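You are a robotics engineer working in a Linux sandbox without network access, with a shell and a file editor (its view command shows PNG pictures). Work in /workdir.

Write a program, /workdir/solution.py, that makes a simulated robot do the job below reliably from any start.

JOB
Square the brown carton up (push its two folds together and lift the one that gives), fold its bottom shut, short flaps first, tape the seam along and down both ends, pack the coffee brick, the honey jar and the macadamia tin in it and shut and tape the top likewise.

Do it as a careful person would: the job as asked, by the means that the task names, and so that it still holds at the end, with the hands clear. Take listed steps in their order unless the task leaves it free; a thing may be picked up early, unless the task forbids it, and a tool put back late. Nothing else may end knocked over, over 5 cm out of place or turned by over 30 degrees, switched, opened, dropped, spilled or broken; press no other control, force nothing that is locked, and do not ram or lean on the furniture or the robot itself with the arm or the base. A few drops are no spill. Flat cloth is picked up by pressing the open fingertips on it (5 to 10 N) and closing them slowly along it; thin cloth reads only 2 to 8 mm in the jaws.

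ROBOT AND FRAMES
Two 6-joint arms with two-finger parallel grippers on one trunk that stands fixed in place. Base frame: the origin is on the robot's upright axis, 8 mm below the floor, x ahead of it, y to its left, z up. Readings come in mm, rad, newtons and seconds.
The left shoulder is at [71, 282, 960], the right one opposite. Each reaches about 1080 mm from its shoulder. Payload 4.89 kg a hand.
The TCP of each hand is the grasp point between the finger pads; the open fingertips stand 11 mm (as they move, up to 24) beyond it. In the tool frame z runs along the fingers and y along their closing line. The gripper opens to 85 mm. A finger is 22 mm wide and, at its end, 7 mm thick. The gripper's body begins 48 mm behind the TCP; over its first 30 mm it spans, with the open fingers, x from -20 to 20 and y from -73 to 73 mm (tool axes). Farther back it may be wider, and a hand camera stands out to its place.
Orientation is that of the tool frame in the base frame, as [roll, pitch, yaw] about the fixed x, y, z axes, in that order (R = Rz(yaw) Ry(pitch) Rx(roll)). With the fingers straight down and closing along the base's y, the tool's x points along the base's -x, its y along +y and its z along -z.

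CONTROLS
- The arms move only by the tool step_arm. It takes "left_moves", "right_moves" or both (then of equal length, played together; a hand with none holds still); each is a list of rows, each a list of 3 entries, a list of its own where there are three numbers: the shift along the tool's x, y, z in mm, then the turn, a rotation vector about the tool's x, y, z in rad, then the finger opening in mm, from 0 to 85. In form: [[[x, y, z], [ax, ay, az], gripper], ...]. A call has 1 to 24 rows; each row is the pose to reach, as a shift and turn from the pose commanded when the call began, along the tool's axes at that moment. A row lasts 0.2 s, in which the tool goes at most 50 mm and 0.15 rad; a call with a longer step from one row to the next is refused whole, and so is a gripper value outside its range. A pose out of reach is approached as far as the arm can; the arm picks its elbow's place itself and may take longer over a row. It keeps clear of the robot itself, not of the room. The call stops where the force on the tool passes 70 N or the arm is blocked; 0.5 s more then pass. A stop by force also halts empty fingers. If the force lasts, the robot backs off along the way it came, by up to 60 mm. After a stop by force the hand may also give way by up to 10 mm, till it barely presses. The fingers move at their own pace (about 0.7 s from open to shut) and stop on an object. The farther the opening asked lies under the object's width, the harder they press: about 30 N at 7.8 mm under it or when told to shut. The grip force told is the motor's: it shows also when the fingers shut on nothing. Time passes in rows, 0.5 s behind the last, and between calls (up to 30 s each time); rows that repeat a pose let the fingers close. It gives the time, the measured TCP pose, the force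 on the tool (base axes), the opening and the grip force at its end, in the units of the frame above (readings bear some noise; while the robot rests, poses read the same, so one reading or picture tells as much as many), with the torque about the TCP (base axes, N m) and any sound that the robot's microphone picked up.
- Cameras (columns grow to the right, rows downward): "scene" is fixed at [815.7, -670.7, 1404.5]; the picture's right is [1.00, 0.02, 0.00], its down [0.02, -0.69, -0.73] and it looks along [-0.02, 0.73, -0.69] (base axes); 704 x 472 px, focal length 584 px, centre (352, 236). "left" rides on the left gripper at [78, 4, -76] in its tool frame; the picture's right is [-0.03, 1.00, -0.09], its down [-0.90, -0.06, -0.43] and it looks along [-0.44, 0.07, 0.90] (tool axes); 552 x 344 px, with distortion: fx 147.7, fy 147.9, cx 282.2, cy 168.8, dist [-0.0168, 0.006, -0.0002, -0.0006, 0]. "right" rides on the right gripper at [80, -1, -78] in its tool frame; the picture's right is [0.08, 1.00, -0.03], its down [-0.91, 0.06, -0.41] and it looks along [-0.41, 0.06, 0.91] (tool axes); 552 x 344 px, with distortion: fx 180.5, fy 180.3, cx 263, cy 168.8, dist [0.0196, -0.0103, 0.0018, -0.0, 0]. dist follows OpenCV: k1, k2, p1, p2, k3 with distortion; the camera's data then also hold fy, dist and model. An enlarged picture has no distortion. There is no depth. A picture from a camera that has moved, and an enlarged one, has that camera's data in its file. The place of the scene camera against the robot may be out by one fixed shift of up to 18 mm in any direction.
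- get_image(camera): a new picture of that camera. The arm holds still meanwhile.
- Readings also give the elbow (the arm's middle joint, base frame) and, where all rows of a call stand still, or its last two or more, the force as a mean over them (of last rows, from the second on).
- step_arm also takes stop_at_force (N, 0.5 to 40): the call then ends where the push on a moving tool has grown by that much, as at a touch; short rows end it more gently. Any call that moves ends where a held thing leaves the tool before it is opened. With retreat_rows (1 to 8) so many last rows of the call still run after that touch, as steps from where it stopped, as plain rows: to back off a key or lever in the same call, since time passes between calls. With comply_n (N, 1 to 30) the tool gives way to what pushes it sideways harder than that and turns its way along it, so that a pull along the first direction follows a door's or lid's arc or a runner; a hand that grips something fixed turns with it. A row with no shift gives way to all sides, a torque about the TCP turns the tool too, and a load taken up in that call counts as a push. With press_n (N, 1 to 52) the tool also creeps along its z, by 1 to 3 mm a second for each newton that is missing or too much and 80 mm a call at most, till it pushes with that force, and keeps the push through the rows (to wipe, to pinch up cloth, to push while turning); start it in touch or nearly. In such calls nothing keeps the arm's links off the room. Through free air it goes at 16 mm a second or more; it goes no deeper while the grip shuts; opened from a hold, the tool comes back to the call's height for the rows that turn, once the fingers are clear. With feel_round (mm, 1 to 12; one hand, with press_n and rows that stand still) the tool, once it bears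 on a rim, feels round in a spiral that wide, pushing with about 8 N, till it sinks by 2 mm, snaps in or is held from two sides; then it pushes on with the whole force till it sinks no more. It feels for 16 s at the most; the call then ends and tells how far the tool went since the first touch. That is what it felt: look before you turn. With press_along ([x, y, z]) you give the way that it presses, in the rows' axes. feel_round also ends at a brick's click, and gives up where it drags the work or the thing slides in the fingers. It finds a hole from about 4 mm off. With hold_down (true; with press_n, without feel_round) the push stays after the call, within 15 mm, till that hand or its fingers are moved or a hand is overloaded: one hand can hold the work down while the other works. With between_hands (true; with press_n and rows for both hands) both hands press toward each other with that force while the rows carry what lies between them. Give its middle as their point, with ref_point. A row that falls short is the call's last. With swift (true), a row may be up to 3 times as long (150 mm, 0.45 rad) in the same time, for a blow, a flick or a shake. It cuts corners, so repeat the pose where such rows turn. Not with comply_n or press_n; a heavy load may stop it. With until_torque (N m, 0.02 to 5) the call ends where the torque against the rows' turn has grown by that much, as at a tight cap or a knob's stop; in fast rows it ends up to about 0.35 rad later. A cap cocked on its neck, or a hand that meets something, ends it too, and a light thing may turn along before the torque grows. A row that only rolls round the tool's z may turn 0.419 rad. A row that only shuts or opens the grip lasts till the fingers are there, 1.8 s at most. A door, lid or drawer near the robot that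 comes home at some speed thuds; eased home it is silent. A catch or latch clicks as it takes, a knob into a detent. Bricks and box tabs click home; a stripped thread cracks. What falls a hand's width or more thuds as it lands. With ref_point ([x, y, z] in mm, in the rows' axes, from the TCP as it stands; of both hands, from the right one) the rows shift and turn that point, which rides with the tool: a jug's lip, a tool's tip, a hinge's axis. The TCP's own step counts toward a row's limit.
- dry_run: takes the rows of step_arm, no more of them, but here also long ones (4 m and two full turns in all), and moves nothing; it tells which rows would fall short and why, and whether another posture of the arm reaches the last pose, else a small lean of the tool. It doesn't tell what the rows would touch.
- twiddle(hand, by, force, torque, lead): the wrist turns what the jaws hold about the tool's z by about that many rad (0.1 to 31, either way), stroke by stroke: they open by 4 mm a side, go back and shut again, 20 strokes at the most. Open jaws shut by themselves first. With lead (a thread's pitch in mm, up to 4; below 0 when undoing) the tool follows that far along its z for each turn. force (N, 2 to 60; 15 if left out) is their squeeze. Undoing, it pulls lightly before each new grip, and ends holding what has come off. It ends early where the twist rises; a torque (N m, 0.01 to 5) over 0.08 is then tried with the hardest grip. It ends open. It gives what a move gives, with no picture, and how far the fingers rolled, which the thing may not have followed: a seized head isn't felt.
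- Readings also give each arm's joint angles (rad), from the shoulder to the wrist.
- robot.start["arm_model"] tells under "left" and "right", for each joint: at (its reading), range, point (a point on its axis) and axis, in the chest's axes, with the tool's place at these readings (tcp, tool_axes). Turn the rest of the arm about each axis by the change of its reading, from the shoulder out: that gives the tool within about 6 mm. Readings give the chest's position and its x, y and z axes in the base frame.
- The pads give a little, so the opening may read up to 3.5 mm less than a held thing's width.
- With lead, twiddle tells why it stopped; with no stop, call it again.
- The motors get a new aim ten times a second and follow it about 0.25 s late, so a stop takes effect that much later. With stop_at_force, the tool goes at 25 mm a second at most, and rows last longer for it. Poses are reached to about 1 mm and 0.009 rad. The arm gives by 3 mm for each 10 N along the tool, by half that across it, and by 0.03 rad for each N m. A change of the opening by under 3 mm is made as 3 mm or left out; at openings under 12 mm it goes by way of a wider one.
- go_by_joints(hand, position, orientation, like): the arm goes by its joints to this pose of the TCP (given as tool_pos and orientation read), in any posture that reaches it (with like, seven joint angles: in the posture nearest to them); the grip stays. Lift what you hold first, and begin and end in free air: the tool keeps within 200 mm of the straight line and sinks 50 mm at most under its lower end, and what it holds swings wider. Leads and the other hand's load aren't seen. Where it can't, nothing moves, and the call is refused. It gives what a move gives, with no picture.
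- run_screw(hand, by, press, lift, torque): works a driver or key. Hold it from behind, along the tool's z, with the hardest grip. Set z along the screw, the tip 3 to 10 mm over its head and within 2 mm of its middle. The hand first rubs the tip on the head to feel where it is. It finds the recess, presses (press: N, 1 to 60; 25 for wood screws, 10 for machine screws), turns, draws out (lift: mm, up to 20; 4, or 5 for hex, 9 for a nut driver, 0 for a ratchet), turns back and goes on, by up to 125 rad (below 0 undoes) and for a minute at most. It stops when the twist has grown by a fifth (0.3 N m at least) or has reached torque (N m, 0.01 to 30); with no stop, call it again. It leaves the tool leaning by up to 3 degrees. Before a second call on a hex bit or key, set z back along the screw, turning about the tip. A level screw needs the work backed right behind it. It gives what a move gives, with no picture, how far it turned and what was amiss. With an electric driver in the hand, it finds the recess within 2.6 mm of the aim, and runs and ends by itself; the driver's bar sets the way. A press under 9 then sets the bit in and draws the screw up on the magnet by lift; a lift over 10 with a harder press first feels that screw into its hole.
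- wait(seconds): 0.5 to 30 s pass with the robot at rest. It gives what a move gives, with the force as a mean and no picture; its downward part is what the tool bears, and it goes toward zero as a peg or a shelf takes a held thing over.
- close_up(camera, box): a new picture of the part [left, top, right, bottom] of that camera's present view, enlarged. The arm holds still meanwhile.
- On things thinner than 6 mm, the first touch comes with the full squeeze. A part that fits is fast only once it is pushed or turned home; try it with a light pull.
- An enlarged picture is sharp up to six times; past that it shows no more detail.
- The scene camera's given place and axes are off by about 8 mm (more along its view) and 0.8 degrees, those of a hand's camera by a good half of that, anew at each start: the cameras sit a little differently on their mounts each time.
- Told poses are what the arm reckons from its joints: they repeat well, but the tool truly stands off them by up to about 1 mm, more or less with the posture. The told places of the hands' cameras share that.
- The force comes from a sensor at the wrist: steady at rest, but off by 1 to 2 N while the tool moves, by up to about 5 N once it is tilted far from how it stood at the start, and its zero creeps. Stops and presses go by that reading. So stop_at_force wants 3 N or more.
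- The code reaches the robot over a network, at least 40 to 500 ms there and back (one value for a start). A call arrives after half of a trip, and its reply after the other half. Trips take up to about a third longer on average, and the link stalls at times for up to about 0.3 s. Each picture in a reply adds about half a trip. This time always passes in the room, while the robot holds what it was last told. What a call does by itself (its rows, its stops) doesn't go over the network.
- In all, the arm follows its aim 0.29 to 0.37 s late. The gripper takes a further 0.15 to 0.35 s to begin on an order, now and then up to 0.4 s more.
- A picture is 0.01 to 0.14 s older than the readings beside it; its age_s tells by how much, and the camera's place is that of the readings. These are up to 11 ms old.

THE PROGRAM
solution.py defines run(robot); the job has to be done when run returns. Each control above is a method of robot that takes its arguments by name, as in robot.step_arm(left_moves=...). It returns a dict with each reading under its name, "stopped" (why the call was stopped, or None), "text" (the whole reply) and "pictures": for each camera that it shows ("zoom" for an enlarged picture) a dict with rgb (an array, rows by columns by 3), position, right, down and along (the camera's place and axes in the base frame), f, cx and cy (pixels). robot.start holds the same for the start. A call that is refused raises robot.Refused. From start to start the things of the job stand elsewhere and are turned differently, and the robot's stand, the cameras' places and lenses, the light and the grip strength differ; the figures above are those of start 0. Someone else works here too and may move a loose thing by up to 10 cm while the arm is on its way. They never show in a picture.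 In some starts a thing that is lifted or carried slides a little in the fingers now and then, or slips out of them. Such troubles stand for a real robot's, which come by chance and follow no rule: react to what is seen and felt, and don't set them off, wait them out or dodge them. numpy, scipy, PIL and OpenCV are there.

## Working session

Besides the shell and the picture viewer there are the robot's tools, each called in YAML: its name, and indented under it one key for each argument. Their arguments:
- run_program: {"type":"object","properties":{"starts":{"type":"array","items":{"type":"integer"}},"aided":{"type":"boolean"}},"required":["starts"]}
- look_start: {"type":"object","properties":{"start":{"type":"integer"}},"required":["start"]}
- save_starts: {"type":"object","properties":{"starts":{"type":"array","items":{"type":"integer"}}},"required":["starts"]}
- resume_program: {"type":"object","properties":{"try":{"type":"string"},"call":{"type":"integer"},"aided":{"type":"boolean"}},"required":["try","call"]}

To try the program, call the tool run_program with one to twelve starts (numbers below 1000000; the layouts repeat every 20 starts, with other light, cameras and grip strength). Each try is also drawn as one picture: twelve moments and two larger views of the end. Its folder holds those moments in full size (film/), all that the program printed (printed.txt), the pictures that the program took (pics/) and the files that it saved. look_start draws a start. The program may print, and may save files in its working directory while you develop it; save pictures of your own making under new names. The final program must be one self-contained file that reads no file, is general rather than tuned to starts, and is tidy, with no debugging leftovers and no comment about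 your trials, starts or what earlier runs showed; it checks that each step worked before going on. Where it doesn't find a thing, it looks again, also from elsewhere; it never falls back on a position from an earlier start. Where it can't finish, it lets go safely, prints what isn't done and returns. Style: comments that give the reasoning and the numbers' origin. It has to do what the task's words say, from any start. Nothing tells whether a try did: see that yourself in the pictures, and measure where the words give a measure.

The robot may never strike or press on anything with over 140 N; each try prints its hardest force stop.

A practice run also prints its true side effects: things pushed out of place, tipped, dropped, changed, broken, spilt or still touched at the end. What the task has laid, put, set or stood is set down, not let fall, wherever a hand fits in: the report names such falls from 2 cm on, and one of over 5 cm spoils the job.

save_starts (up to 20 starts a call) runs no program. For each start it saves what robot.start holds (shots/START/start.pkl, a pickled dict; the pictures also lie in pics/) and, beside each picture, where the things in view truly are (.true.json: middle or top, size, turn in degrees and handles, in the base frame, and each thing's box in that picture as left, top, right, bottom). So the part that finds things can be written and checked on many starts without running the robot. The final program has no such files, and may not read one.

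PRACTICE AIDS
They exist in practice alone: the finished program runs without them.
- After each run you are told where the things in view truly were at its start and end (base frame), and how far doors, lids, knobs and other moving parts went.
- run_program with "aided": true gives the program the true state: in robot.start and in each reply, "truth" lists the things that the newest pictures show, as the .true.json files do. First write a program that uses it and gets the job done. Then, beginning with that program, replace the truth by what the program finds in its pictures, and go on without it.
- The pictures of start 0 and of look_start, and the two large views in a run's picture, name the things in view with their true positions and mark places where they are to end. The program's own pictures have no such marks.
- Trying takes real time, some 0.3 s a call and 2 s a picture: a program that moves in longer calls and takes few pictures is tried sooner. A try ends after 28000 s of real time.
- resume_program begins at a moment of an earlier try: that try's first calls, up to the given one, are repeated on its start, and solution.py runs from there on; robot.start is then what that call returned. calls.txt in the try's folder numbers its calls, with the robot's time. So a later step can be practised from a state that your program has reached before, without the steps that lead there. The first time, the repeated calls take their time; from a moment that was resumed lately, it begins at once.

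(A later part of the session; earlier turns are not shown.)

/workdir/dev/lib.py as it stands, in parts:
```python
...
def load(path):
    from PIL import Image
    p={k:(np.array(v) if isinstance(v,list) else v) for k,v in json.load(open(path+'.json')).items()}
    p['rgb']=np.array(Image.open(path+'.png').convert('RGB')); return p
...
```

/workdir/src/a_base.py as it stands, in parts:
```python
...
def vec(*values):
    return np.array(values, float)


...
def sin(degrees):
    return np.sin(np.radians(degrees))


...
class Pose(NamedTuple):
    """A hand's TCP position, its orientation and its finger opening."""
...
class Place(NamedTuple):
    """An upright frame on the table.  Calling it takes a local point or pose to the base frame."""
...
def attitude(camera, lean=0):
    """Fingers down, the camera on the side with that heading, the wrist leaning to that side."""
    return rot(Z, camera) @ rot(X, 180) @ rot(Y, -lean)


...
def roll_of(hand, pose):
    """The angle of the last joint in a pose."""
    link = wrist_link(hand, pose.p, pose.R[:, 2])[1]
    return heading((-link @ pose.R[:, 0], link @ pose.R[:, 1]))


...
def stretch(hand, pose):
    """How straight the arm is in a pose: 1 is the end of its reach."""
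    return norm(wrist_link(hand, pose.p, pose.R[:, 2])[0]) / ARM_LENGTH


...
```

run_program:
  starts: [11,0]
  aided: true

```text
start 11: the program ran to its end; ended at 724 s after 360 calls; force stops 0; side effects: farm carton front top is still touched; order coffee is still touched; picture: runs/052_start11/film.png
truly, at the start (base frame, mm): brown carton middle [839.0, -120.0, 734.0], turned -87.0 degrees; coffee brick middle [837.0, 145.0, 757.0], turned 69.0 degrees; brown carton inside top [794.0, -122.0, 811.0], turned -87.0 degrees; honey jar middle [736.0, 98.0, 765.0], turned -69.0 degrees; macadamia tin middle [984.0, 182.0, 761.0], turned 29.0 degrees; brown carton back bottom flap middle [758.0, -274.0, 743.0], turned to 0.0 degrees (shut 90.0, open 0.0); brown carton right bottom flap middle [764.0, -304.0, 737.0], turned to -0.0 degrees (shut 90.0, open 0.0); brown carton back wall middle [847.0, -270.0, 743.0], turned to 178.0 degrees (shut 90.0, open 0.0); brown carton front bottom flap middle [750.0, -125.0, 734.0], turned to 0.0 degrees (shut 90.0, open 0.0); brown carton right wall middle [848.0, -300.0, 737.0], turned to 2.0 degrees (shut 90.0, open 0.0); brown carton left bottom flap middle [753.0, -94.0, 740.0], turned to 0.0 degrees (shut 90.0, open 0.0); brown carton left wall middle [837.0, -90.0, 740.0], turned to 2.0 degrees (shut 90.0, open 0.0); brown carton right top flap middle [933.0, -295.0, 737.0], turned to -0.0 degrees (shut 90.0, open 0.0); brown carton back top flap middle [936.0, -265.0, 743.0], turned to 0.0 degrees (shut 90.0, open 0.0)
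truly, at the end (base frame, mm): brown carton middle [866.0, -58.0, 785.0], turned -93.0 degrees; coffee brick middle [810.0, -56.0, 807.0], turned -4.0 degrees; honey jar middle [851.0, 335.0, 765.0], turned -60.0 degrees; macadamia tin middle [909.0, 254.0, 761.0], turned 45.0 degrees; brown carton front top flap middle [862.0, -58.0, 873.0], turned to 5.2 degrees (shut 90.0, open 0.0); brown carton left bottom flap middle [793.0, 14.0, 738.0], turned to 89.8 degrees (shut 90.0, open 0.0); brown carton right bottom flap middle [785.0, -124.0, 738.0], turned to 89.8 degrees (shut 90.0, open 0.0); brown carton right wall middle [783.0, -162.0, 785.0], turned to 89.1 degrees (shut 90.0, open 0.0); brown carton back bottom flap middle [750.0, -54.0, 734.0], turned to 90.2 degrees (shut 90.0, open 0.0); brown carton left wall middle [794.0, 52.0, 785.0], turned to 89.1 degrees (shut 90.0, open 0.0); brown carton right top flap middle [784.0, -161.0, 870.0], turned to 1.5 degrees (shut 90.0, open 0.0); brown carton left top flap middle [794.0, 51.0, 870.0], turned to 1.5 degrees (shut 90.0, open 0.0); brown carton back wall middle [712.0, -52.0, 785.0], turned to 90.9 degrees (shut 90.0, open 0.0); brown carton back top flap middle [712.0, -52.0, 873.0], turned to 0.1 degrees (shut 90.0, open 0.0); carton leaflet middle [1166.0, -155.0, 865.0], turned -82.0 degrees
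truly, parts that move: brown carton back bottom flap turns from 90 (shut) to 0 (open) degrees: 0 at the start, -0.4 to 90.3 on the way, 90.2 at the end; brown carton right bottom flap turns from 90 (shut) to 0 (open) degrees: -0 at the start, -0 to 91.2 on the way, 89.8 at the end; brown carton back wall turns from 90 (shut) to 0 (open) degrees: 178 at the start, 45 to 178 on the way, 90.9 at the end; brown carton front bottom flap turns from 90 (shut) to 0 (open) degrees: 0 at the start, 0 to 90.3 on the way, 90.2 at the end; brown carton right wall turns from 90 (shut) to 0 (open) degrees: 2 at the start, 2 to 135 on the way, 89.1 at the end; brown carton left bottom flap turns from 90 (shut) to 0 (open) degrees: 0 at the start, 0 to 91.3 on the way, 89.8 at the end; brown carton left wall turns from 90 (shut) to 0 (open) degrees: 2 at the start, 2 to 135 on the way, 89.1 at the end; brown carton right top flap turns from 90 (shut) to 0 (open) degrees: -0 at the start, -0 to 2.5 on the way, 1.5 at the end

start 0: the program ran to its end; ended at 19 s after 13 calls; force stops 0; side effects: none; picture: runs/052_start0/film.png
truly, at the start (base frame, mm): coffee brick middle [751.0, 225.0, 773.0], turned 48.0 degrees; brown carton inside top [784.0, -52.0, 826.0], turned -98.0 degrees; honey jar middle [999.0, 219.0, 781.0], turned 106.0 degrees; macadamia tin middle [791.0, 84.0, 777.0], turned -27.0 degrees; brown carton back bottom flap middle [718.0, -194.0, 759.0], turned to 0.0 degrees (shut 90.0, open 0.0); brown carton right bottom flap middle [718.0, -224.0, 752.0], turned to -0.0 degrees (shut 90.0, open 0.0); brown carton front bottom flap middle [740.0, -45.0, 749.0], turned to 0.0 degrees (shut 90.0, open 0.0); brown carton back wall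 middle [806.0, -207.0, 759.0], turned to 178.0 degrees (shut 90.0, open 0.0); brown carton left bottom flap middle [749.0, -16.0, 756.0], turned to 0.0 degrees (shut 90.0, open 0.0); brown carton right wall middle [802.0, -237.0, 752.0], turned to 2.0 degrees (shut 90.0, open 0.0)
truly, at the end (base frame, mm): coffee brick middle [751.0, 225.0, 773.0], turned 48.0 degrees; brown carton inside top [784.0, -52.0, 826.0], turned -98.0 degrees; honey jar middle [999.0, 219.0, 781.0], turned 106.0 degrees; macadamia tin middle [791.0, 84.0, 777.0], turned -27.0 degrees; brown carton left bottom flap middle [749.0, -16.0, 756.0], turned to 0.0 degrees (shut 90.0, open 0.0); brown carton front bottom flap middle [740.0, -45.0, 749.0], turned to 0.0 degrees (shut 90.0, open 0.0); brown carton left wall middle [833.0, -29.0, 756.0], turned to 2.0 degrees (shut 90.0, open 0.0); brown carton back bottom flap middle [718.0, -194.0, 759.0], turned to 0.0 degrees (shut 90.0, open 0.0); brown carton back wall middle [806.0, -207.0, 759.0], turned to 178.0 degrees (shut 90.0, open 0.0); brown carton right bottom flap middle [718.0, -224.0, 752.0], turned to -0.0 degrees (shut 90.0, open 0.0); brown carton left top flap middle [917.0, -41.0, 756.0], turned to 0.0 degrees (shut 90.0, open 0.0); brown carton front top flap middle [916.0, -72.0, 749.0], turned to 0.0 degrees (shut 90.0, open 0.0); brown carton right wall middle [802.0, -237.0, 752.0], turned to 2.0 degrees (shut 90.0, open 0.0); brown carton back top flap middle [894.0, -220.0, 759.0], turned to 0.0 degrees (shut 90.0, open 0.0); brown carton right top flap middle [886.0, -249.0, 752.0], turned to -0.0 degrees (shut 90.0, open 0.0)
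truly, parts that move: brown carton back bottom flap turns from 90 (shut) to 0 (open) degrees: 0 at the start, 0 to 0 on the way, 0 at the end; brown carton right bottom flap turns from 90 (shut) to 0 (open) degrees: -0 at the start, -0 to -0 on the way, -0 at the end; brown carton front bottom flap turns from 90 (shut) to 0 (open) degrees: 0 at the start, 0 to 0 on the way, 0 at the end; brown carton back wall turns from 90 (shut) to 0 (open) degrees: 178 at the start, 178 to 178 on the way, 178 at the end; brown carton left bottom flap turns from 90 (shut) to 0 (open) degrees: 0 at the start, 0 to 0 on the way, 0 at the end; brown carton right wall turns from 90 (shut) to 0 (open) degrees: 2 at the start, 2 to 2 on the way, 2 at the end; brown carton back top flap turns from 90 (shut) to 0 (open) degrees: 0 at the start, 0 to 0 on the way, 0 at the end; brown carton right top flap turns from 90 (shut) to 0 (open) degrees: -0 at the start, -0 to -0 on the way, -0 at the end
```

```bash
cd /workdir; cut -c1-190 runs/052_start11/log.txt; cut -c1-250 runs/052_start0/log.txt
```

```text
== survey at call 0 t=0.0
13 table 0.5 (843,-195,-87) (920,-537,17) (837,145,69) (736,98,-69) (984,182,29) | th2 b:0,-0,?,0 t:?,-0,?,0 c=[839, -120, 734] -87/0 L-1,1,1 R-0,-1,0
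== clear_table at call 13 t=14.7
20 took macadamia tin 54.3 [  9.5  -2.7 -56.1] | th2 b:0,-0,0,0 t:0,?,0,? c=[839, -120, 734] -87/0 L-0,1,0 R0,-0,-0
26 parked (910,255,180) 909.0 254.0 761.0 | th2 b:0,-0,?,0 t:0,-0,0,0 c=[839, -120, 734] -87/0 L-0,0,-0 R1,0,1
34 took coffee brick 49.2 [ -0.   0. -57.] | th2 b:0,-0,0,0 t:0,-0,0,? c=[839, -120, 734] -87/0 L-0,-1,2 R0,0,0
40 parked (770,255,180) 770.0 254.0 757.0 | th2 b:0,-0,0,0 t:0,-0,?,0 c=[839, -120, 734] -87/0 L0,-0,0 R-0,0,-0
48 took honey jar 50.1 [  0.   0. -57.] | th2 b:0,-0,0,0 t:0,-0,0,? c=[839, -120, 734] -87/0 L-1,0,1 R-0,0,-0
54 parked (850,335,180) 851.0 335.0 765.0 | th2 b:?,-0,?,0 t:?,-0,?,0 c=[839, -120, 734] -87/0 L-0,0,-1 R-0,0,0
== fetch_carton at call 55 t=91.7
57 flat (843,-195,-87) (822,-85,-90) | th2 b:0,-0,0,0 t:0,-0,0,0 c=[839, -120, 734] -87/0 L-0,0,1 R0,-0,-0
70 flat (822,-90,-90) (822,-85,-90) | th2 b:0,-0,0,0 t:0,-0,0,0 c=[822, -15, 734] -90/0 L-0,-0,-1 R0,-0,0
== square at call 70 t=118.3
74 lift 0.0 -0.5 | th2 b:0,-0,0,0 t:0,-0,0,0 c=[822, -15, 734] -90/0 L1,0,0 R0,2,1
93 bent | th135 b:0,-0,-0,0 t:0,-0,0,0 box[ 3 12 56] -33/0 L-2,0,17 R3,-2,4
98 free | th92 b:0,-0,-0,0 t:?,-0,0,0 box[ 46 -15  78] -33/0 L-1,1,-0 R-1,1,-0
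101 carton (822,-72,-90) (822,-75,-90) | th92 b:0,-0,-0,0 t:0,-0,0,0 box[ 46 -15  78] -33/0 L0,1,-0 R0,1,0
== stand_up at call 101 t=195.9
104 carton (822,-72,-90) (822,-72,-90) | th92 b:0,-0,-0,0 t:0,-0,0,0 box[ 46 -15  78] -33/0 L1,2,0 R0,1,-1
107 clasped 14.9 | th90 b:2,2,0,0 t:0,-0,0,0 box[ 46 -14  78] -33/0 L-14,11,-1 R13,-10,1
113 down 126.0 | th90 b:2,2,-0,0 t:0,-0,0,0 box[ 15 -31 126] -35/90 L-12,8,3 R11,-3,2
118 carton (791,-55,-92) (790,-55,-92) | th90 b:2,2,-0,0 t:0,-0,1,0 box[ 15 -32 126] -35/90 L-0,1,0 R0,2,0
== shut at call 118 t=225.3
121 clasped 12.9 | th90 b:2,2,-0,0 t:0,-0,1,0 box[ 16 -32 126] -35/90 L-11,7,-0 R10,-6,0
127 carton (810,-25,-57) (810,-25,-57) | th89 b:2,2,-0,0 t:0,-0,1,0 box[  0   0 126] 0/90 L-0,1,-0 R1,2,0
130 A45 | th89 b:43,42,-0,0 t:0,-0,1,0 box[  0   0 126] 0/90 L-5,1,0 R5,1,1
133 A held | th89 b:91,91,-0,0 t:0,-0,2,-0 box[  0  -1 126] 1/90 L-0,1,-0 R1,1,5
136 B 3.6 | th89 b:91,91,-0,-0 t:0,-0,1,0 box[  0   0 126] 0/90 L-0,1,-1 R0,1,5
138 B62 | th89 b:91,91,-0,57 t:0,-0,1,0 box[  0   0 126] 0/90 L-1,1,0 R0,2,4
141 C45 | th89 b:87,88,39,58 t:0,-0,0,1 box[  0   4 126] 1/90 L-1,9,-1 R-1,-7,1
144 C pressed | th89 b:90,90,90,58 t:0,-0,2,1 box[  0   2 126] 1/90 L-0,2,-1 R-3,1,9
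149 held | th89 b:90,90,90,90 t:0,-0,2,0 box[  1   1 126] 0/90 L-0,1,20 R-0,0,0
== lay_tape at call 149 t=295.4
NOT IN TRUTH red tape gun
173 roll 0/1 2/2 4/2 4/3 [ 0. -9.  0.] | th89 b:90,90,90,90 t:0,?,2,1 box[  0   2 126] 1/90 L-3,1,20 R6,1,-6
183 roll 6/4 6/5 6/6 6/7 [ 1.  0. -0.] | th89 b:90,90,90,90 t:0,?,2,1 box[  0   2 126] 1/90 L-0,1,19 R1,-1,5
194 roll 5/7 5/8 4/9 4/11 [ 2. -3.  0.] | th89 b:90,90,90,90 t:0,?,2,1 box[  0   2 126] 1/90 L-0,0,0 R1,-2,3
206 roll -0/12 1/13 1/14 1/14 [-0.  8.  3.] | th89 b:90,90,90,90 t:0,?,1,1 box[  1   2 126] 1/90 L-0,1,13 R-6,-3,-2
== cut_tape at call 208 t=401.2
  [216]  ['heard: snap']
226 gun back (920,-537,17) 921.0 -541.0 761.0 18.0 | th89 b:90,?,?,90 t:?,?,?,? c=[747, -66, 859] -57/90 L0,0,0 R-0,-2,0
232 carton (812,-24,-57) (810,-25,-57) | th89 b:90,90,90,90 t:0,-0,1,1 box[  1   2 126] 0/90 L-0,0,1 R1,1,0
== turn_over at call 232 t=456.7
235 carton (812,-24,-57) (812,-24,-57) | th89 b:90,90,90,90 t:0,-0,1,1 box[  1   2 126] 0/90 L-0,1,0 R0,1,-0
238 clasped 12.2 | th89 b:90,90,90,90 t:0,-0,1,1 box[  2   2 126] 0/90 L-14,3,-0 R12,0,-1
244 down 76.0 | th89 b:90,90,90,90 t:0,-0,1,1 box[ 15 -33  79] -34/180 L-9,6,5 R12,-4,1
249 carton (790,-55,-92) (790,-55,-92) | th89 b:90,90,90,90 t:0,-0,1,1 box[ 14 -34  78] -35/180 L-1,0,0 R-0,0,-1
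252 carton (790,-55,-92) (790,-55,-92) | th89 b:90,90,90,90 t:0,-0,1,1 box[ 14 -34  78] -35/180 L-1,0,0 R-0,1,0
255 clasped 14.5 | th89 b:90,90,90,90 t:2,2,1,1 box[ 14 -33  78] -35/180 L-13,11,0 R11,-12,0
262 down 49.5 | th89 b:90,90,90,90 t:2,2,1,1 box[ 15 -31  52] -35/90 L-9,8,6 R11,-5,2
267 carton (792,-54,-93) (790,-55,-92) | th89 b:90,90,90,90 t:2,2,1,1 box[ 15 -31  52] -36/90 L-0,1,-0 R1,0,0
== pack at call 267 t=517.5
275 took coffee brick 49.2 [ 18.6   0.  -53.9] | th89 b:90,90,90,90 t:2,2,1,1 box[ 15 -31  52] -36/90 L-0,0,-0 R0,2,-0
pack_good: a hand met something on its way; trying again
281 trouble pack_good:873 ease:271 | th89 b:90,90,90,90 t:2,2,6,1 box[ 15 -31  52] -36/90 L1,2,3 R0,2,-0
293 parked (770,255,180) 771.0 254.0 757.0 | th89 b:90,90,?,90 t:2,2,1,0 box[ 14 -34  52] -36/90 L-0,1,-0 R-0,1,1
301 took coffee brick 49.2 [ 18.6   0.  -53.9] | th89 b:90,?,?,90 t:2,2,1,0 box[ 14 -34  52] -36/90 L-1,1,0 R0,2,-1
pack_good: a hand met something on its way; trying again
307 trouble pack_good:873 ease:271 | th89 b:90,90,?,90 t:2,2,5,0 box[ 14 -34  52] -36/90 L-1,2,3 R0,1,0
319 parked (770,255,180) 769.0 254.0 757.0 | th89 b:90,90,?,90 t:2,2,1,0 box[ 14 -34  52] -36/90 L-0,1,-0 R0,1,1
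327 took coffee brick 49.2 [ 18.6   0.  -53.9] | th89 b:90,?,?,90 t:2,2,1,0 box[ 14 -34  52] -36/90 L-1,1,0 R-0,1,-0
pack_good: a hand met something on its way; trying again
333 trouble pack_good:873 ease:271 | th89 b:90,90,?,90 t:2,2,5,0 box[ 14 -34  52] -36/90 L-0,2,3 R-0,1,0
345 parked (770,255,180) 771.0 254.0 757.0 | th89 b:90,90,?,90 t:2,2,1,0 box[ 14 -34  52] -36/90 L-0,-0,-1 R0,-0,1
353 took coffee brick 49.5 [ 18.6   0.  -53.9] | th89 b:90,?,?,90 t:2,2,1,0 box[ 14 -34  52] -36/90 L-0,0,-0 R-0,1,-0
FAIL Trouble('a hand met something on its way') ['pack:843', 'persist:558', 'pack_good:873', 'ease:271']
360 fail | th89 b:90,90,?,90 t:2,2,5,0 box[ 14 -34  52] -36/90 L-0,1,3 R-1,1,-0
== survey at call 0 t=0.0
NOT IN TRUTH brown carton
NOT IN TRUTH brown carton
NOT IN TRUTH brown carton
NOT IN TRUTH brown carton
NOT IN TRUTH brown carton
FAIL Trouble('the carton is nowhere to be seen') ['survey:568', 'search:503']
13 fail |  L-0,-0,-0 R0,-0,0
```

```bash
cd /workdir && grep -n "def pack" -A62 old/src_050/d_job.py | sed -n 1,90p; grep -n -i "brick" runs/04[89]*/log.txt runs/050*/log.txt | cut -c1-220; sed -n 275,284p runs/052_start11/calls.txt | cut -c1-300
```

```text
294:    def pack(self):
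295-        arms, box = self.arms, self.stand
296-        arms.move(**{hand: [box(beside_ends(hand, 230, 80, FREE + 40))] for hand in HANDS})
297-        self.rest(*HANDS)
298-        for good in GOODS:
299-            self.persist(self.pack_good, good)
300-
301:    def pack_good(self, good):
302-        """Set a good in its slot: the brick across the middle, the jar and the tin at the ends.
303-
304-        With its camera the hand is 155 mm deep.  It fits across the carton only when it leans towards
305-        the camera and holds the brick near one end, and it passes the flaps' edges turned half way.
306-        """
307-        arms, box = self.arms, self.stand
308-        self.goods[good] = self.eyes.goods('left')[good]
309-        offset, lean = (33, 19) if good is BRICK else (0, 15)
310-        if not self.grasps(good, self.goods[good], [lean], offset):
311-            self.put_aside(good)
312-        held = self.take(good, self.grasps(good, self.goods[good], [lean], offset)[0])
313-
314-        def hand(x, y, lift, camera):
315-            return box(Pose(vec(x, y, 2 * BOARD + good.height - 14 + lift), attitude(camera, lean), held.g))
316-
317-        if good is BRICK:
318-            way = [hand(30, 36, 195, -135), hand(30, 36, 65, -135), hand(0, 50, 50, -90), hand(0, 50, 16, -90)]
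319-        else:
320-            entry, camera = min(good.slot, 40), 180 * (good.slot > 0)
321-            way = [hand(x, 0, lift, camera) for x, lift in ((entry, 195), (entry, 110), (good.slot, 70), (good.slot, 16))]
322-        arms.move(left=[arms.aim['left'].up(way[0].p[2] - arms.aim['left'].p[2])], pace=STEADY)
323-        arms.travel(left=way[0])
324-        arms.picture('left'); arms.picture('right')
325-        for pose in way[1:]:
326-            arms.move(left=[pose], pace=SLOW); note('in')
327-        self.set_down('left', way[-1].up(-16), good.width + 10)
328-        arms.move(left=[pose.grip(good.width + 10) for pose in way[::-1]], pace=STEADY)
329-        arms.picture('left')
330-        note('packed', box.local(vec(*_J['T'][good.name]['centre'])))
331-        del self.goods[good]
332-        self.rest('left')
333-
334-    def bring_packed(self):
335-        self.arms.travel(**{hand: self.stand(beside_ends(hand, 230, 85, FREE + 30)) for hand in HANDS})
336-        self.bring_to_box(self.stand, ON_BOTTOM)
337-
338-    # -------------------------------------------------------------------------------- flaps
339-
340-    def fold_flaps(self):
341-        """Fold the upper flaps in, short ones first; the left hand ends holding the long ones down.
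342-
343-        Folded card springs half way back, so one hand always keeps what has been gained.
344-        """
345-        arms, box, crease = self.arms, self.box, self.crease
346-        low = crease - BOARD  # the short flaps hinge one board lower
347-
348-        def pusher(angle, gap=0):
349-            # Leaning 40 degrees, the fingertips lie flat on the flap at 50; else one of their edges leads.
350-            outward = rot(Y, angle) @ -X
351-            point = on_flap(X, low, angle, 54) + (gap + FINGER * abs(sin(angle - 50))) * outward
352-            return box(tips_at(point, attitude(180, 40), 70))
353-
354-        def holder(angle, gap=0):
355-            # One finger folds the right flap; wide open, the other then comes down on the left one.
356-            point = on_flap(-X, low, angle, 60) + vec(gap - 42.5 - 3 * sin(angle), -26, 0)
357-            return box(tips_at(point, attitude(-90, -2), 85))
358-
359-        def pinch(angle, opening=0):
360-            # By the flap's end, so that the gripper's body stays beside the carton.
361-            hinge = vec(-93, HALF_WIDTH, crease)
362-            return box(Pose(hinge + 48 * Z, attitude(180, 58), opening).turned(rot(X, angle), hinge))
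363-
runs/049_start11/log.txt:35:223 took coffee brick 49.5 | th91 b:90,90,90,90 t:2,2,1,? box[ 19 -35  52] -34/90 L-0,1,0 R1,1,-1
runs/050_start11/log.txt:2:224 took coffee brick 50.4 | th91 b:90,90,90,90 t:2,1,1,1 box[ 19 -35  52] -35/90 L-0,1,3 R1,1,0
275 533.4 s step_arm
276 535.3 s step_arm
277 539.1 s step_arm
278 539.3 s get_image
279 539.5 s get_image
280 545.3 s step_arm
281 548.8 s step_arm
282 549.0 s get_image
283 551.1 s step_arm
284 553.7 s step_arm
```

View /workdir/runs/052_start11/film.png

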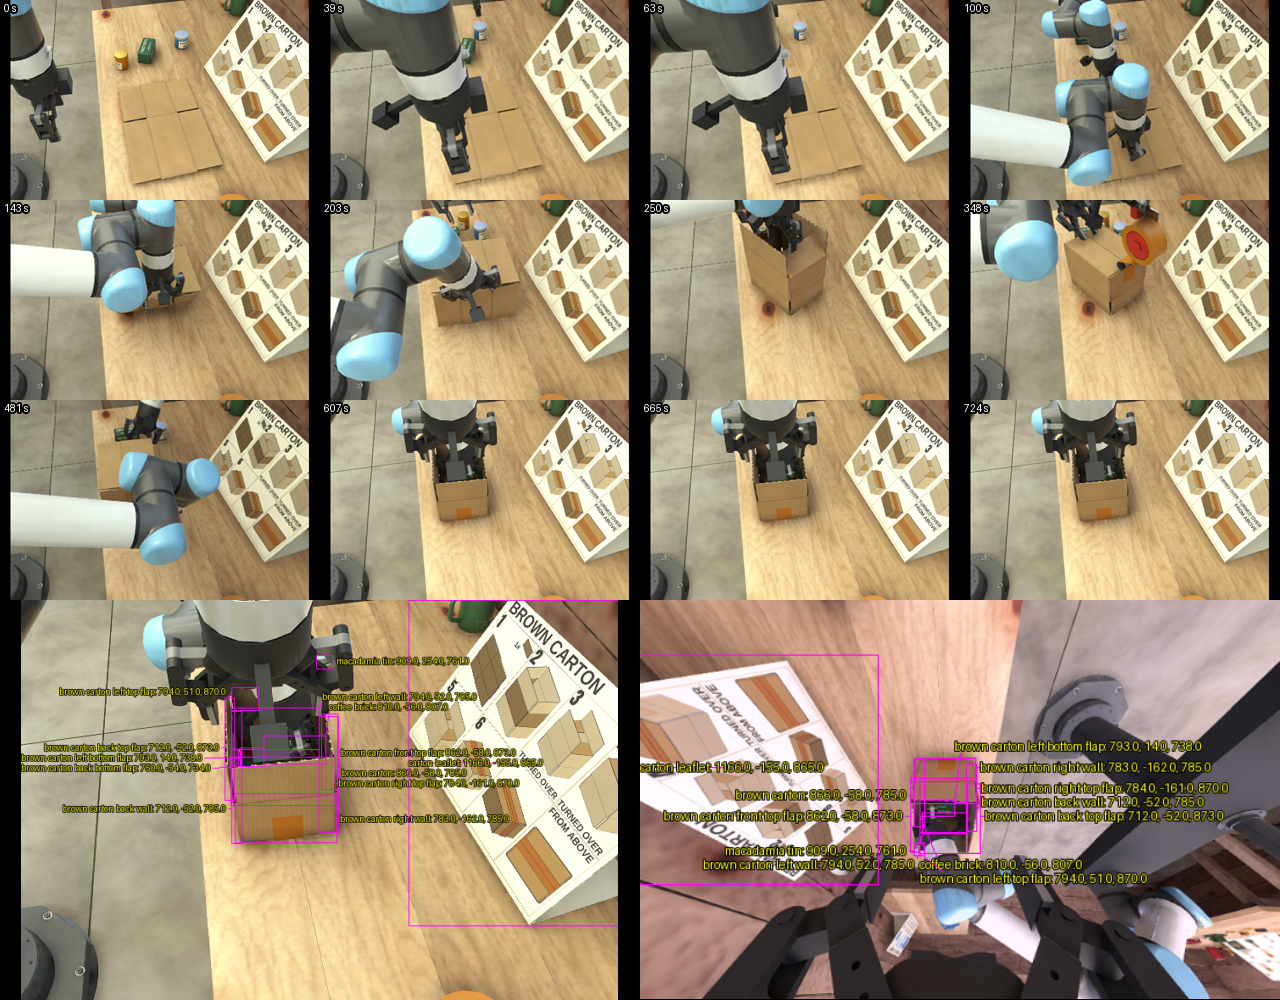

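```bash
cd /workdir && python3 - <<'E'
import pickle,numpy as np
np.set_printoptions(precision=1,suppress=True)
d=pickle.load(open('runs/052_start11/pic0282.pkl','rb'))
p,R,g=d['pose']['left']; print(p,np.degrees(np.arccos(-R[2,2])))
T=d['T']; print(T['front top flap'])
edge=np.array([868-75*np.sin(np.radians(5.5)),-58,732+104+75]); print((edge-p)@R)
import cv2
a=d['pic']['rgb']; cv2.imwrite('view/a.png',cv2.resize(a[0:300,170:470],None,fx=3,fy=3,interpolation=cv2.INTER_CUBIC)[...,::-1])
E
cat dev/lay.py | head -30; cat dev/mont.py; sed -n 80,200p dev/lib.py | grep -n "def " 
```

```text
[843.3 -56.6 816.5] 18.622225698770837
{'name': 'brown carton front top flap', 'centre': [865.0, -57.0, 873.0], 'handles': [[861.0, -57.0, 903.0]], 'moves': 'turns', 'axis': [-0.04, -1.0, 0.0], 'pivot': [869.0, -57.0, 835.0], 'now': 6.1, 'shut_open': [90.0, 0.0]}
[-46.8  -0.1 -83.9]
import sys; sys.path.insert(0,'/workdir/dev')
from lib import *
import glob
def things(s):
    T={}
    for f in glob.glob(f'/workdir/shots/{s}/pics/*.true.json'):
        for t in json.load(open(f))['things']: T[t['name'].replace('brown carton ','')]=t
    return T
def carton(T):
    "fold A on the table (mid of the tube's length) and u"
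    yaw=T['inside']['yaw']; u=rot(Z,yaw)@X; v=np.cross(Z,u)
    zt=T['honey jar']['foot_top_z'][0]
    c=V(*T['inside']['top']); c=c+45*v; c[2]=zt
    return c-105*u,u,zt
if __name__=='__main__':
    ims=[]
    for s in range(20):
        T=things(s); A,u,zt=carton(T); v=np.cross(Z,u)
        im=np.full((260,480,3),255,np.uint8)
        P=lambda p:(int((400-p[1])*0.42),int((1180-p[0])*0.42))
        poly=lambda pts,c:cv2.polylines(im,[np.array([P(p) for p in pts])],True,c,1,cv2.LINE_AA)
        for y in(-400,-200,0,200): cv2.line(im,P((1180,y)),P((560,y)),(220,220,220))
        for x in(660,800,1000,1085): cv2.line(im,P((x,400)),P((x,-800)),(200,200,200))
        poly([A-126*v,A+360*u-126*v,A+360*u+126*v,A+126*v],(0,80,160)); poly([A-51*v,A+360*u-51*v,A+360*u+51*v,A+51*v],(0,80,160))
        for k,c in(('honey jar',(0,160,255)),('macadamia tin',(255,0,0))): cv2.circle(im,P(T[k]['centre']),11,c,1,cv2.LINE_AA)
        t=T['coffee brick']; R=rot(Z,t['yaw']); poly([V(*t['centre'])+R@V(a*50,b*25,0) for a,b in((1,1),(1,-1),(-1,-1),(-1,1))],(0,140,0))
        if 'red tape gun' in T:
            t=T['red tape gun']; R=rot(Z,t['yaw']); c=V(*t['centre']); poly([c+R@V(a,b,0) for a,b in((-153,-9),(-153,-31),(153,-60),(130,-25),(80,50),(0,55),(-20,-9))],(0,0,255))
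        for h,y in((0,420),(1,-420)): cv2.circle(im,P((60,y)),int(926*.42),(230,200,200),1)
        cv2.putText(im,f"{s} yaw {T['inside']['yaw']:.0f}",(350,20),0,0.5,(0,0,0)); cv2.rectangle(im,(0,0),(479,259),(0,0,0))
import sys,glob
from PIL import Image, ImageDraw
# usage: mont.py run cols width n1 n2 ...   (no numbers: all)
run=glob.glob(f'/workdir/runs/{int(sys.argv[1]):03d}_*')[0]; cols=int(sys.argv[2]); w=int(sys.argv[3])
fs=sorted(glob.glob(run+'/pics/*.png'))
if len(sys.argv)>4:
    sel=[]
    for a in sys.argv[4:]:
        if a=='film': sel+=sorted(glob.glob(run+'/film/*.png'))
        elif '-' in a:
            lo,hi=map(int,a.split('-')); sel+=[f for f in fs if lo<=int(f.split('/')[-1].split('_')[0])<=hi]
        else: sel+=[f for f in fs if int(f.split('/')[-1].split('_')[0])==int(a)]
    fs=sel
else: fs=[f for f in fs if not f.split('/')[-1].startswith('000')]
h=int(w*472/704); W=Image.new('RGB',(cols*w,h*((len(fs)+cols-1)//cols)))
for i,f in enumerate(fs):
    im=Image.open(f).convert('RGB'); k=min(w/im.width,h/im.height); im=im.resize((int(im.width*k),int(im.height*k)),Image.LANCZOS)
    ImageDraw.Draw(im).text((3,3),f.split('/')[-1][:-4],fill=(255,255,0)); W.paste(im,((i%cols)*w,(i//cols)*h))
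W.save('/workdir/view/a.png'); print(len(fs),W.size)
5:    def show(s,tag,hands):
14:    def pic(s,cam): r=s.call('get_image',camera=cam); print(f'[{s.n}] pic',cam); return r['pictures'][cam]
15:    def zoom(s,cam,box): r=s.call('close_up',camera=cam,box=[int(b) for b in box]); print(f'[{s.n}] zoom',cam,box); return r['pictures']['zoom']
16:    def angles(s):
19:    def mount(s,h,pic):
21:def project(pic,P):
28:def ray(pic,uv):
32:def on_z(pic,uv,z):
34:def load(path):
38:def ortho(pic,o,ex,ey,xr,yr,res=1.0):
44:def quiet(): sys.stdout=open('log.txt','w',buffering=1)
45:def kins(start): return {h:Kin(start['arm_model'][h],V(0,0,960)) for h in('left','right')}
46:def joints(b,h): return np.array(b.last[h+'_joint angles'])[[0,1,3,4,5,6]]
47:def look(b,K,h,pic0,mount,target,d,dirn,half,zmin=830):
62:def solve(K,p,R,seed=None):
68:def travel(b,K,h,p,R,g=None,seed=None,**k):
79:def aik(h,p,R):
89:def sq(h,c,u,phi,beta=65,half=108):
93:def flaps(b):
98:def tip(g): return float(np.interp(g,[0,30,45,60,75,85],[24,23.7,22,19,15,11.2]))
99:def push(c,n,half,zc,t,r=55,up=0,lean=15,g=60):
106:def gun(roller,d,psi):
110:def poke(c,n,half,zc,t,r=55,up=0,lean=20,fwd=35):
115:def pinch(c,u,n,zc,t,g=0,back=0,fwd=45,ax=-60,r=55):
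119:def straddle(c,u,zc,t,ax=-35,r=60,dz=0,lean=45):
```

```bash
cd /workdir && head -32 runs/050_start11/log.txt | cut -c1-170; sed -n 100,122p dev/lib.py; python3 - <<'E'
import cv2,glob
fs=sorted(glob.glob('/workdir/runs/052_start11/film/*.png')); print(fs)
a=cv2.imread(fs[1]); b=cv2.imread(sorted(glob.glob('/workdir/runs/052_start11/pics/*scene*.png'))[-1])
print(a.shape,b.shape)
import numpy as np
cv2.imwrite('/workdir/view/a.png',np.hstack([cv2.resize(a[160:430,70:400],None,fx=2,fy=2,interpolation=cv2.INTER_CUBIC),cv2.resize(b[40:310,130:420],None,fx=2,fy=2,interpolation=cv2.INTER_CUBIC)]))
E
```

```text
== pack at call 216 t=430.1
224 took coffee brick 50.4 | th91 b:90,90,90,90 t:2,1,1,1 box[ 19 -35  52] -35/90 L-0,1,3 R1,1,0
230 in | th91 b:90,90,90,90 t:2,1,1,1 box[ 19 -35  52] -35/90 L-0,1,-0 R1,1,0
231 in | th91 b:90,90,90,90 t:2,1,1,-0 box[ 15 -40  52] -32/90 L-0,0,-1 R1,1,0
232 in | th91 b:90,90,90,90 t:2,1,-0,-0 box[ 17 -39  52] -32/90 L-0,1,-2 R0,1,-0
233 set down [ -1.7 -13.6   0.9] | th91 b:90,90,90,90 t:2,1,-0,-0 box[ 17 -39  52] -32/90 L-1,1,1 R0,1,-0
236 packed [ 9.3 20.3 30.4] | th91 b:90,90,90,90 t:1,1,-1,-0 box[ 21 -32  52] -35/90 L-1,1,-0 R0,1,0
243 took honey jar 50.1 | th91 b:90,?,?,90 t:1,1,-1,-0 box[ 21 -32  52] -35/90 L-1,0,0 R0,2,-0
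249 in | th91 b:90,90,90,90 t:1,1,-1,-0 box[ 21 -32  52] -35/90 L0,-0,-1 R0,0,0
250 in | th91 b:90,90,90,90 t:1,1,-1,-0 box[ 21 -32  52] -35/90 L-0,0,-1 R0,0,0
251 in | th91 b:90,90,90,90 t:1,1,-1,-0 box[ 21 -32  52] -35/90 L-0,-0,-2 R0,0,0
252 set down [-0.2 -0.6 -0.2] | th91 b:90,90,90,90 t:1,1,-1,-0 box[ 21 -32  52] -35/90 L-0,-0,-0 R0,0,-0
255 packed [66.1 -0.7 39.4] | th91 b:90,90,90,90 t:1,1,-1,-0 box[ 21 -32  52] -35/90 L-1,0,0 R0,0,-0
262 took macadamia tin 54.0 | th91 b:90,?,?,90 t:1,1,-1,-0 box[ 21 -32  52] -35/90 L-0,1,0 R1,1,0
  [265] stopped in row 6 (left hand): the held thing left the tool; the commanded pose is now the measured o ['heard: thud']
the left hand is empty: looking again
271 took macadamia tin 56.4 | th91 b:90,90,?,90 t:5,1,-1,-0 box[ 33 -42  52] -35/90 L-0,2,2 R-0,1,-1
277 in | th91 b:90,90,90,90 t:-1,1,-1,-0 box[ 32 -41  52] -35/90 L1,0,1 R1,1,-0
278 in | th91 b:90,90,90,90 t:2,1,-1,-0 box[ 31 -40  52] -35/90 L-1,0,0 R0,1,-0
279 in | th91 b:90,90,90,90 t:1,1,-1,-0 box[ 31 -39  52] -35/90 L-0,0,1 R0,1,-0
280 set down [ 0.5 -0.3 16.2] | th91 b:90,90,90,90 t:0,1,-1,-0 box[ 31 -39  52] -35/90 L-0,0,2 R0,1,0
283 packed [-58.6  16.   34.4] | th91 b:90,90,90,90 t:2,1,-1,-0 box[ 31 -39  52] -35/90 L0,1,0 R0,1,-0
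== bring_packed at call 284 t=556.8
288 clasped | th91 b:90,90,90,90 t:2,1,-1,-0 box[ 20 -34  52] -34/90 L-11,7,1 R12,-8,0
290 placed | th91 b:90,90,90,90 t:2,1,-1,-0 box[ 0  2 52] 1/90 L-0,0,0 R0,2,-0
== fold_flaps2 at call 290 t=571.0
293 A0 | th91 b:90,90,90,90 t:2,1,-1,-0 box[ 0  2 52] 1/90 L-1,1,-0 R0,1,0
294 A45 | th91 b:90,90,90,90 t:42,43,-1,-0 box[ 0  2 52] 1/90 L-4,2,2 R4,1,1
295 A left | th91 b:90,90,90,90 t:87,43,-1,-0 box[ 0  2 52] 1/90 L-3,1,4 R4,1,2
296 A right | th91 b:90,90,90,90 t:90,90,-1,-0 box[ 0  2 52] 1/90 L-1,1,-0 R2,0,7
297 A held | th91 b:90,90,90,90 t:90,90,-1,-0 box[ 0  2 52] 1/90 L-1,1,-0 R1,0,6
300 B 3.6 | th91 b:90,90,90,90 t:91,91,-0,-0 box[ 0  2 52] 1/90 L-1,2,-0 R1,0,6
def project(pic,P):
    d=np.atleast_2d(P)-pic['position']; c=np.column_stack([d@pic['right'],d@pic['down'],d@pic['along']])
    x,y=c[:,0]/c[:,2],c[:,1]/c[:,2]
    if pic.get('dist') is not None:
        k1,k2,p1,p2,k3=pic['dist']; r2=x*x+y*y; f=1+k1*r2+k2*r2**2+k3*r2**3
        x,y=x*f+2*p1*x*y+p2*(r2+2*x*x),y*f+p1*(r2+2*y*y)+2*p2*x*y
    return np.column_stack([pic['cx']+pic['f']*x,pic['cy']+pic.get('fy',pic['f'])*y])
def ray(pic,uv):
    uv=np.atleast_2d(np.asarray(uv,float)); K=np.array([[pic['f'],0,pic['cx']],[0,pic.get('fy',pic['f']),pic['cy']],[0,0,1]])
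    xy=cv2.undistortPoints(uv[:,None,:],K,np.array(pic['dist']) if pic.get('dist') is not None else None)[:,0]
    return xy[:,:1]*np.array(pic['right'])+xy[:,1:]*np.array(pic['down'])+np.array(pic['along'])
def on_z(pic,uv,z):
    d=ray(pic,uv); c=np.array(pic['position']); return c+d*((z-c[2])/d[:,2:])
def load(path):
    from PIL import Image
    p={k:(np.array(v) if isinstance(v,list) else v) for k,v in json.load(open(path+'.json')).items()}
    p['rgb']=np.array(Image.open(path+'.png').convert('RGB')); return p
def ortho(pic,o,ex,ey,xr,yr,res=1.0):
    xs=np.arange(xr[0],xr[1],res); ys=np.arange(yr[1],yr[0],-res)
    P=o+xs[None,:,None]*ex+ys[:,None,None]*ey
    uv=project(pic,P.reshape(-1,3)).reshape(len(ys),len(xs),2).astype(np.float32)-0.5
    return cv2.remap(pic['rgb'],uv[...,0],uv[...,1],cv2.INTER_LINEAR)
import sys
['/workdir/runs/052_start11/film/00_0s.png', '/workdir/runs/052_start11/film/01_39s.png', '/workdir/runs/052_start11/film/02_63s.png', '/workdir/runs/052_start11/film/03_100s.png', '/workdir/runs/052_start11/film/04_143s.png', '/workdir/runs/052_start11/film/05_203s.png', '/workdir/runs/052_start11/film/06_250s.png', '/workdir/runs/052_start11/film/07_348s.png', '/workdir/runs/052_start11/film/08_481s.png', '/workdir/runs/052_start11/film/09_607s.png', '/workdir/runs/052_start11/film/10_665s.png', '/workdir/runs/052_start11/film/11_724s.png']
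(400, 640, 3) (472, 704, 3)Traceback (most recent call last):
  File "<stdin>", line 6, in <module>
    return _nx.concatenate(arrs, 1, dtype=dtype, casting=casting)
           ~~~~~~~~~~~~~~~^^^^^^^^^^^^^^^^^^^^^^^^^^^^^^^^^^^^^^^
ValueError: all the input array dimensions except for the concatenation axis must match exactly, but along dimension 0, the array at index 0 has size 480 and the array at index 1 has size 540
```

View /workdir/view/a.png

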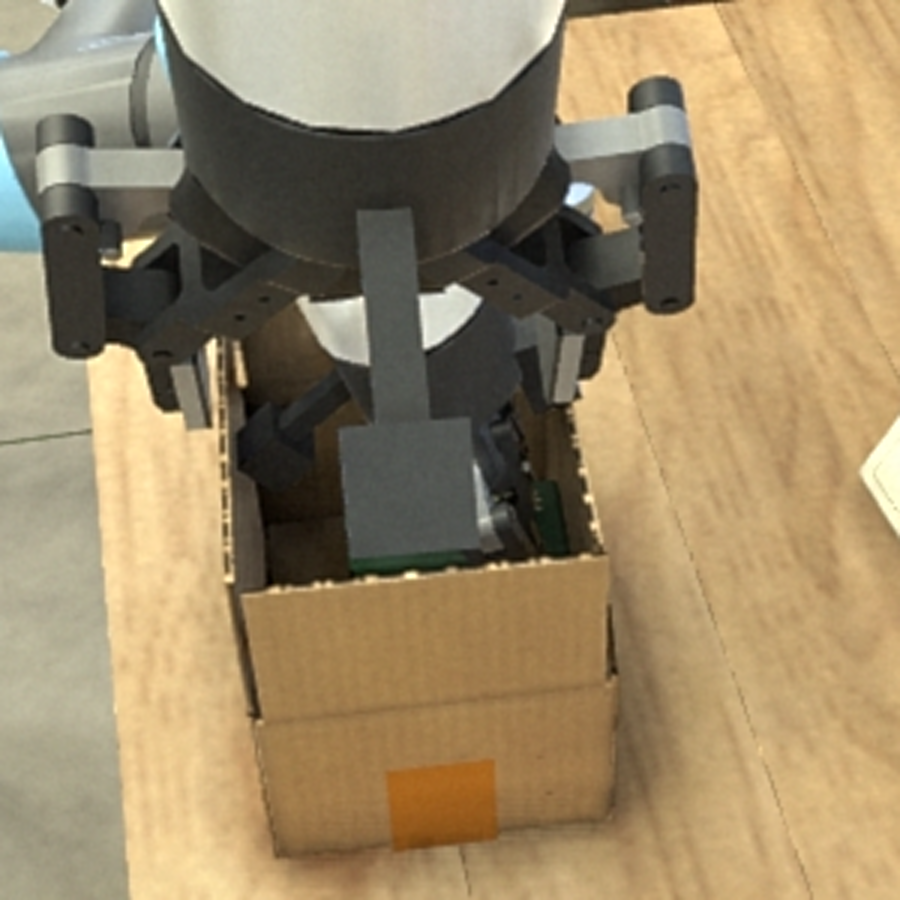

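```bash
cd /workdir && python3 - <<'E'
exec(open('src/a_base.py').read()+open('src/b_things.py').read())
for zt in (730,748):
  st=Place(vec(790,-55,zt),-92)
  for m in (1,-1):
    out=[]
    for nm,x,y,h,cam,L in (('brick',0,4,43,-90-55*m,5),('brick',10*m,16,43,-90-32*m,5),('tin',-64,13*m,52,-30*m,20),('jar',64,-13*m,60,150*m,20)):
        out.append(nm+' '+' '.join(f"{stretch('left',st(Pose(vec(x,y,h+l),attitude(cam,L),50))):.3f}" for l in (0,120,185))+f" r{roll_of('left',st(Pose(vec(x,y,h),attitude(cam,L),50))):.0f}")
    print(zt,m,' | '.join(out))
E
```

```text
730 1 brick 0.913 0.934 0.955 r34 | brick 0.930 0.950 0.971 r10 | tin 0.908 0.928 0.949 r-83 | jar 0.960 0.983 1.004 r100
730 -1 brick 0.936 0.957 0.978 r-78 | brick 0.932 0.953 0.973 r-54 | tin 0.975 1.000 1.022 r-144 | jar 0.901 0.919 0.938 r36
748 1 brick 0.915 0.939 0.962 r34 | brick 0.932 0.955 0.977 r10 | tin 0.909 0.933 0.956 r-83 | jar 0.962 0.988 1.011 r100
748 -1 brick 0.938 0.962 0.985 r-78 | brick 0.933 0.958 0.980 r-54 | tin 0.978 1.006 1.029 r-144 | jar 0.903 0.924 0.945 r36
```

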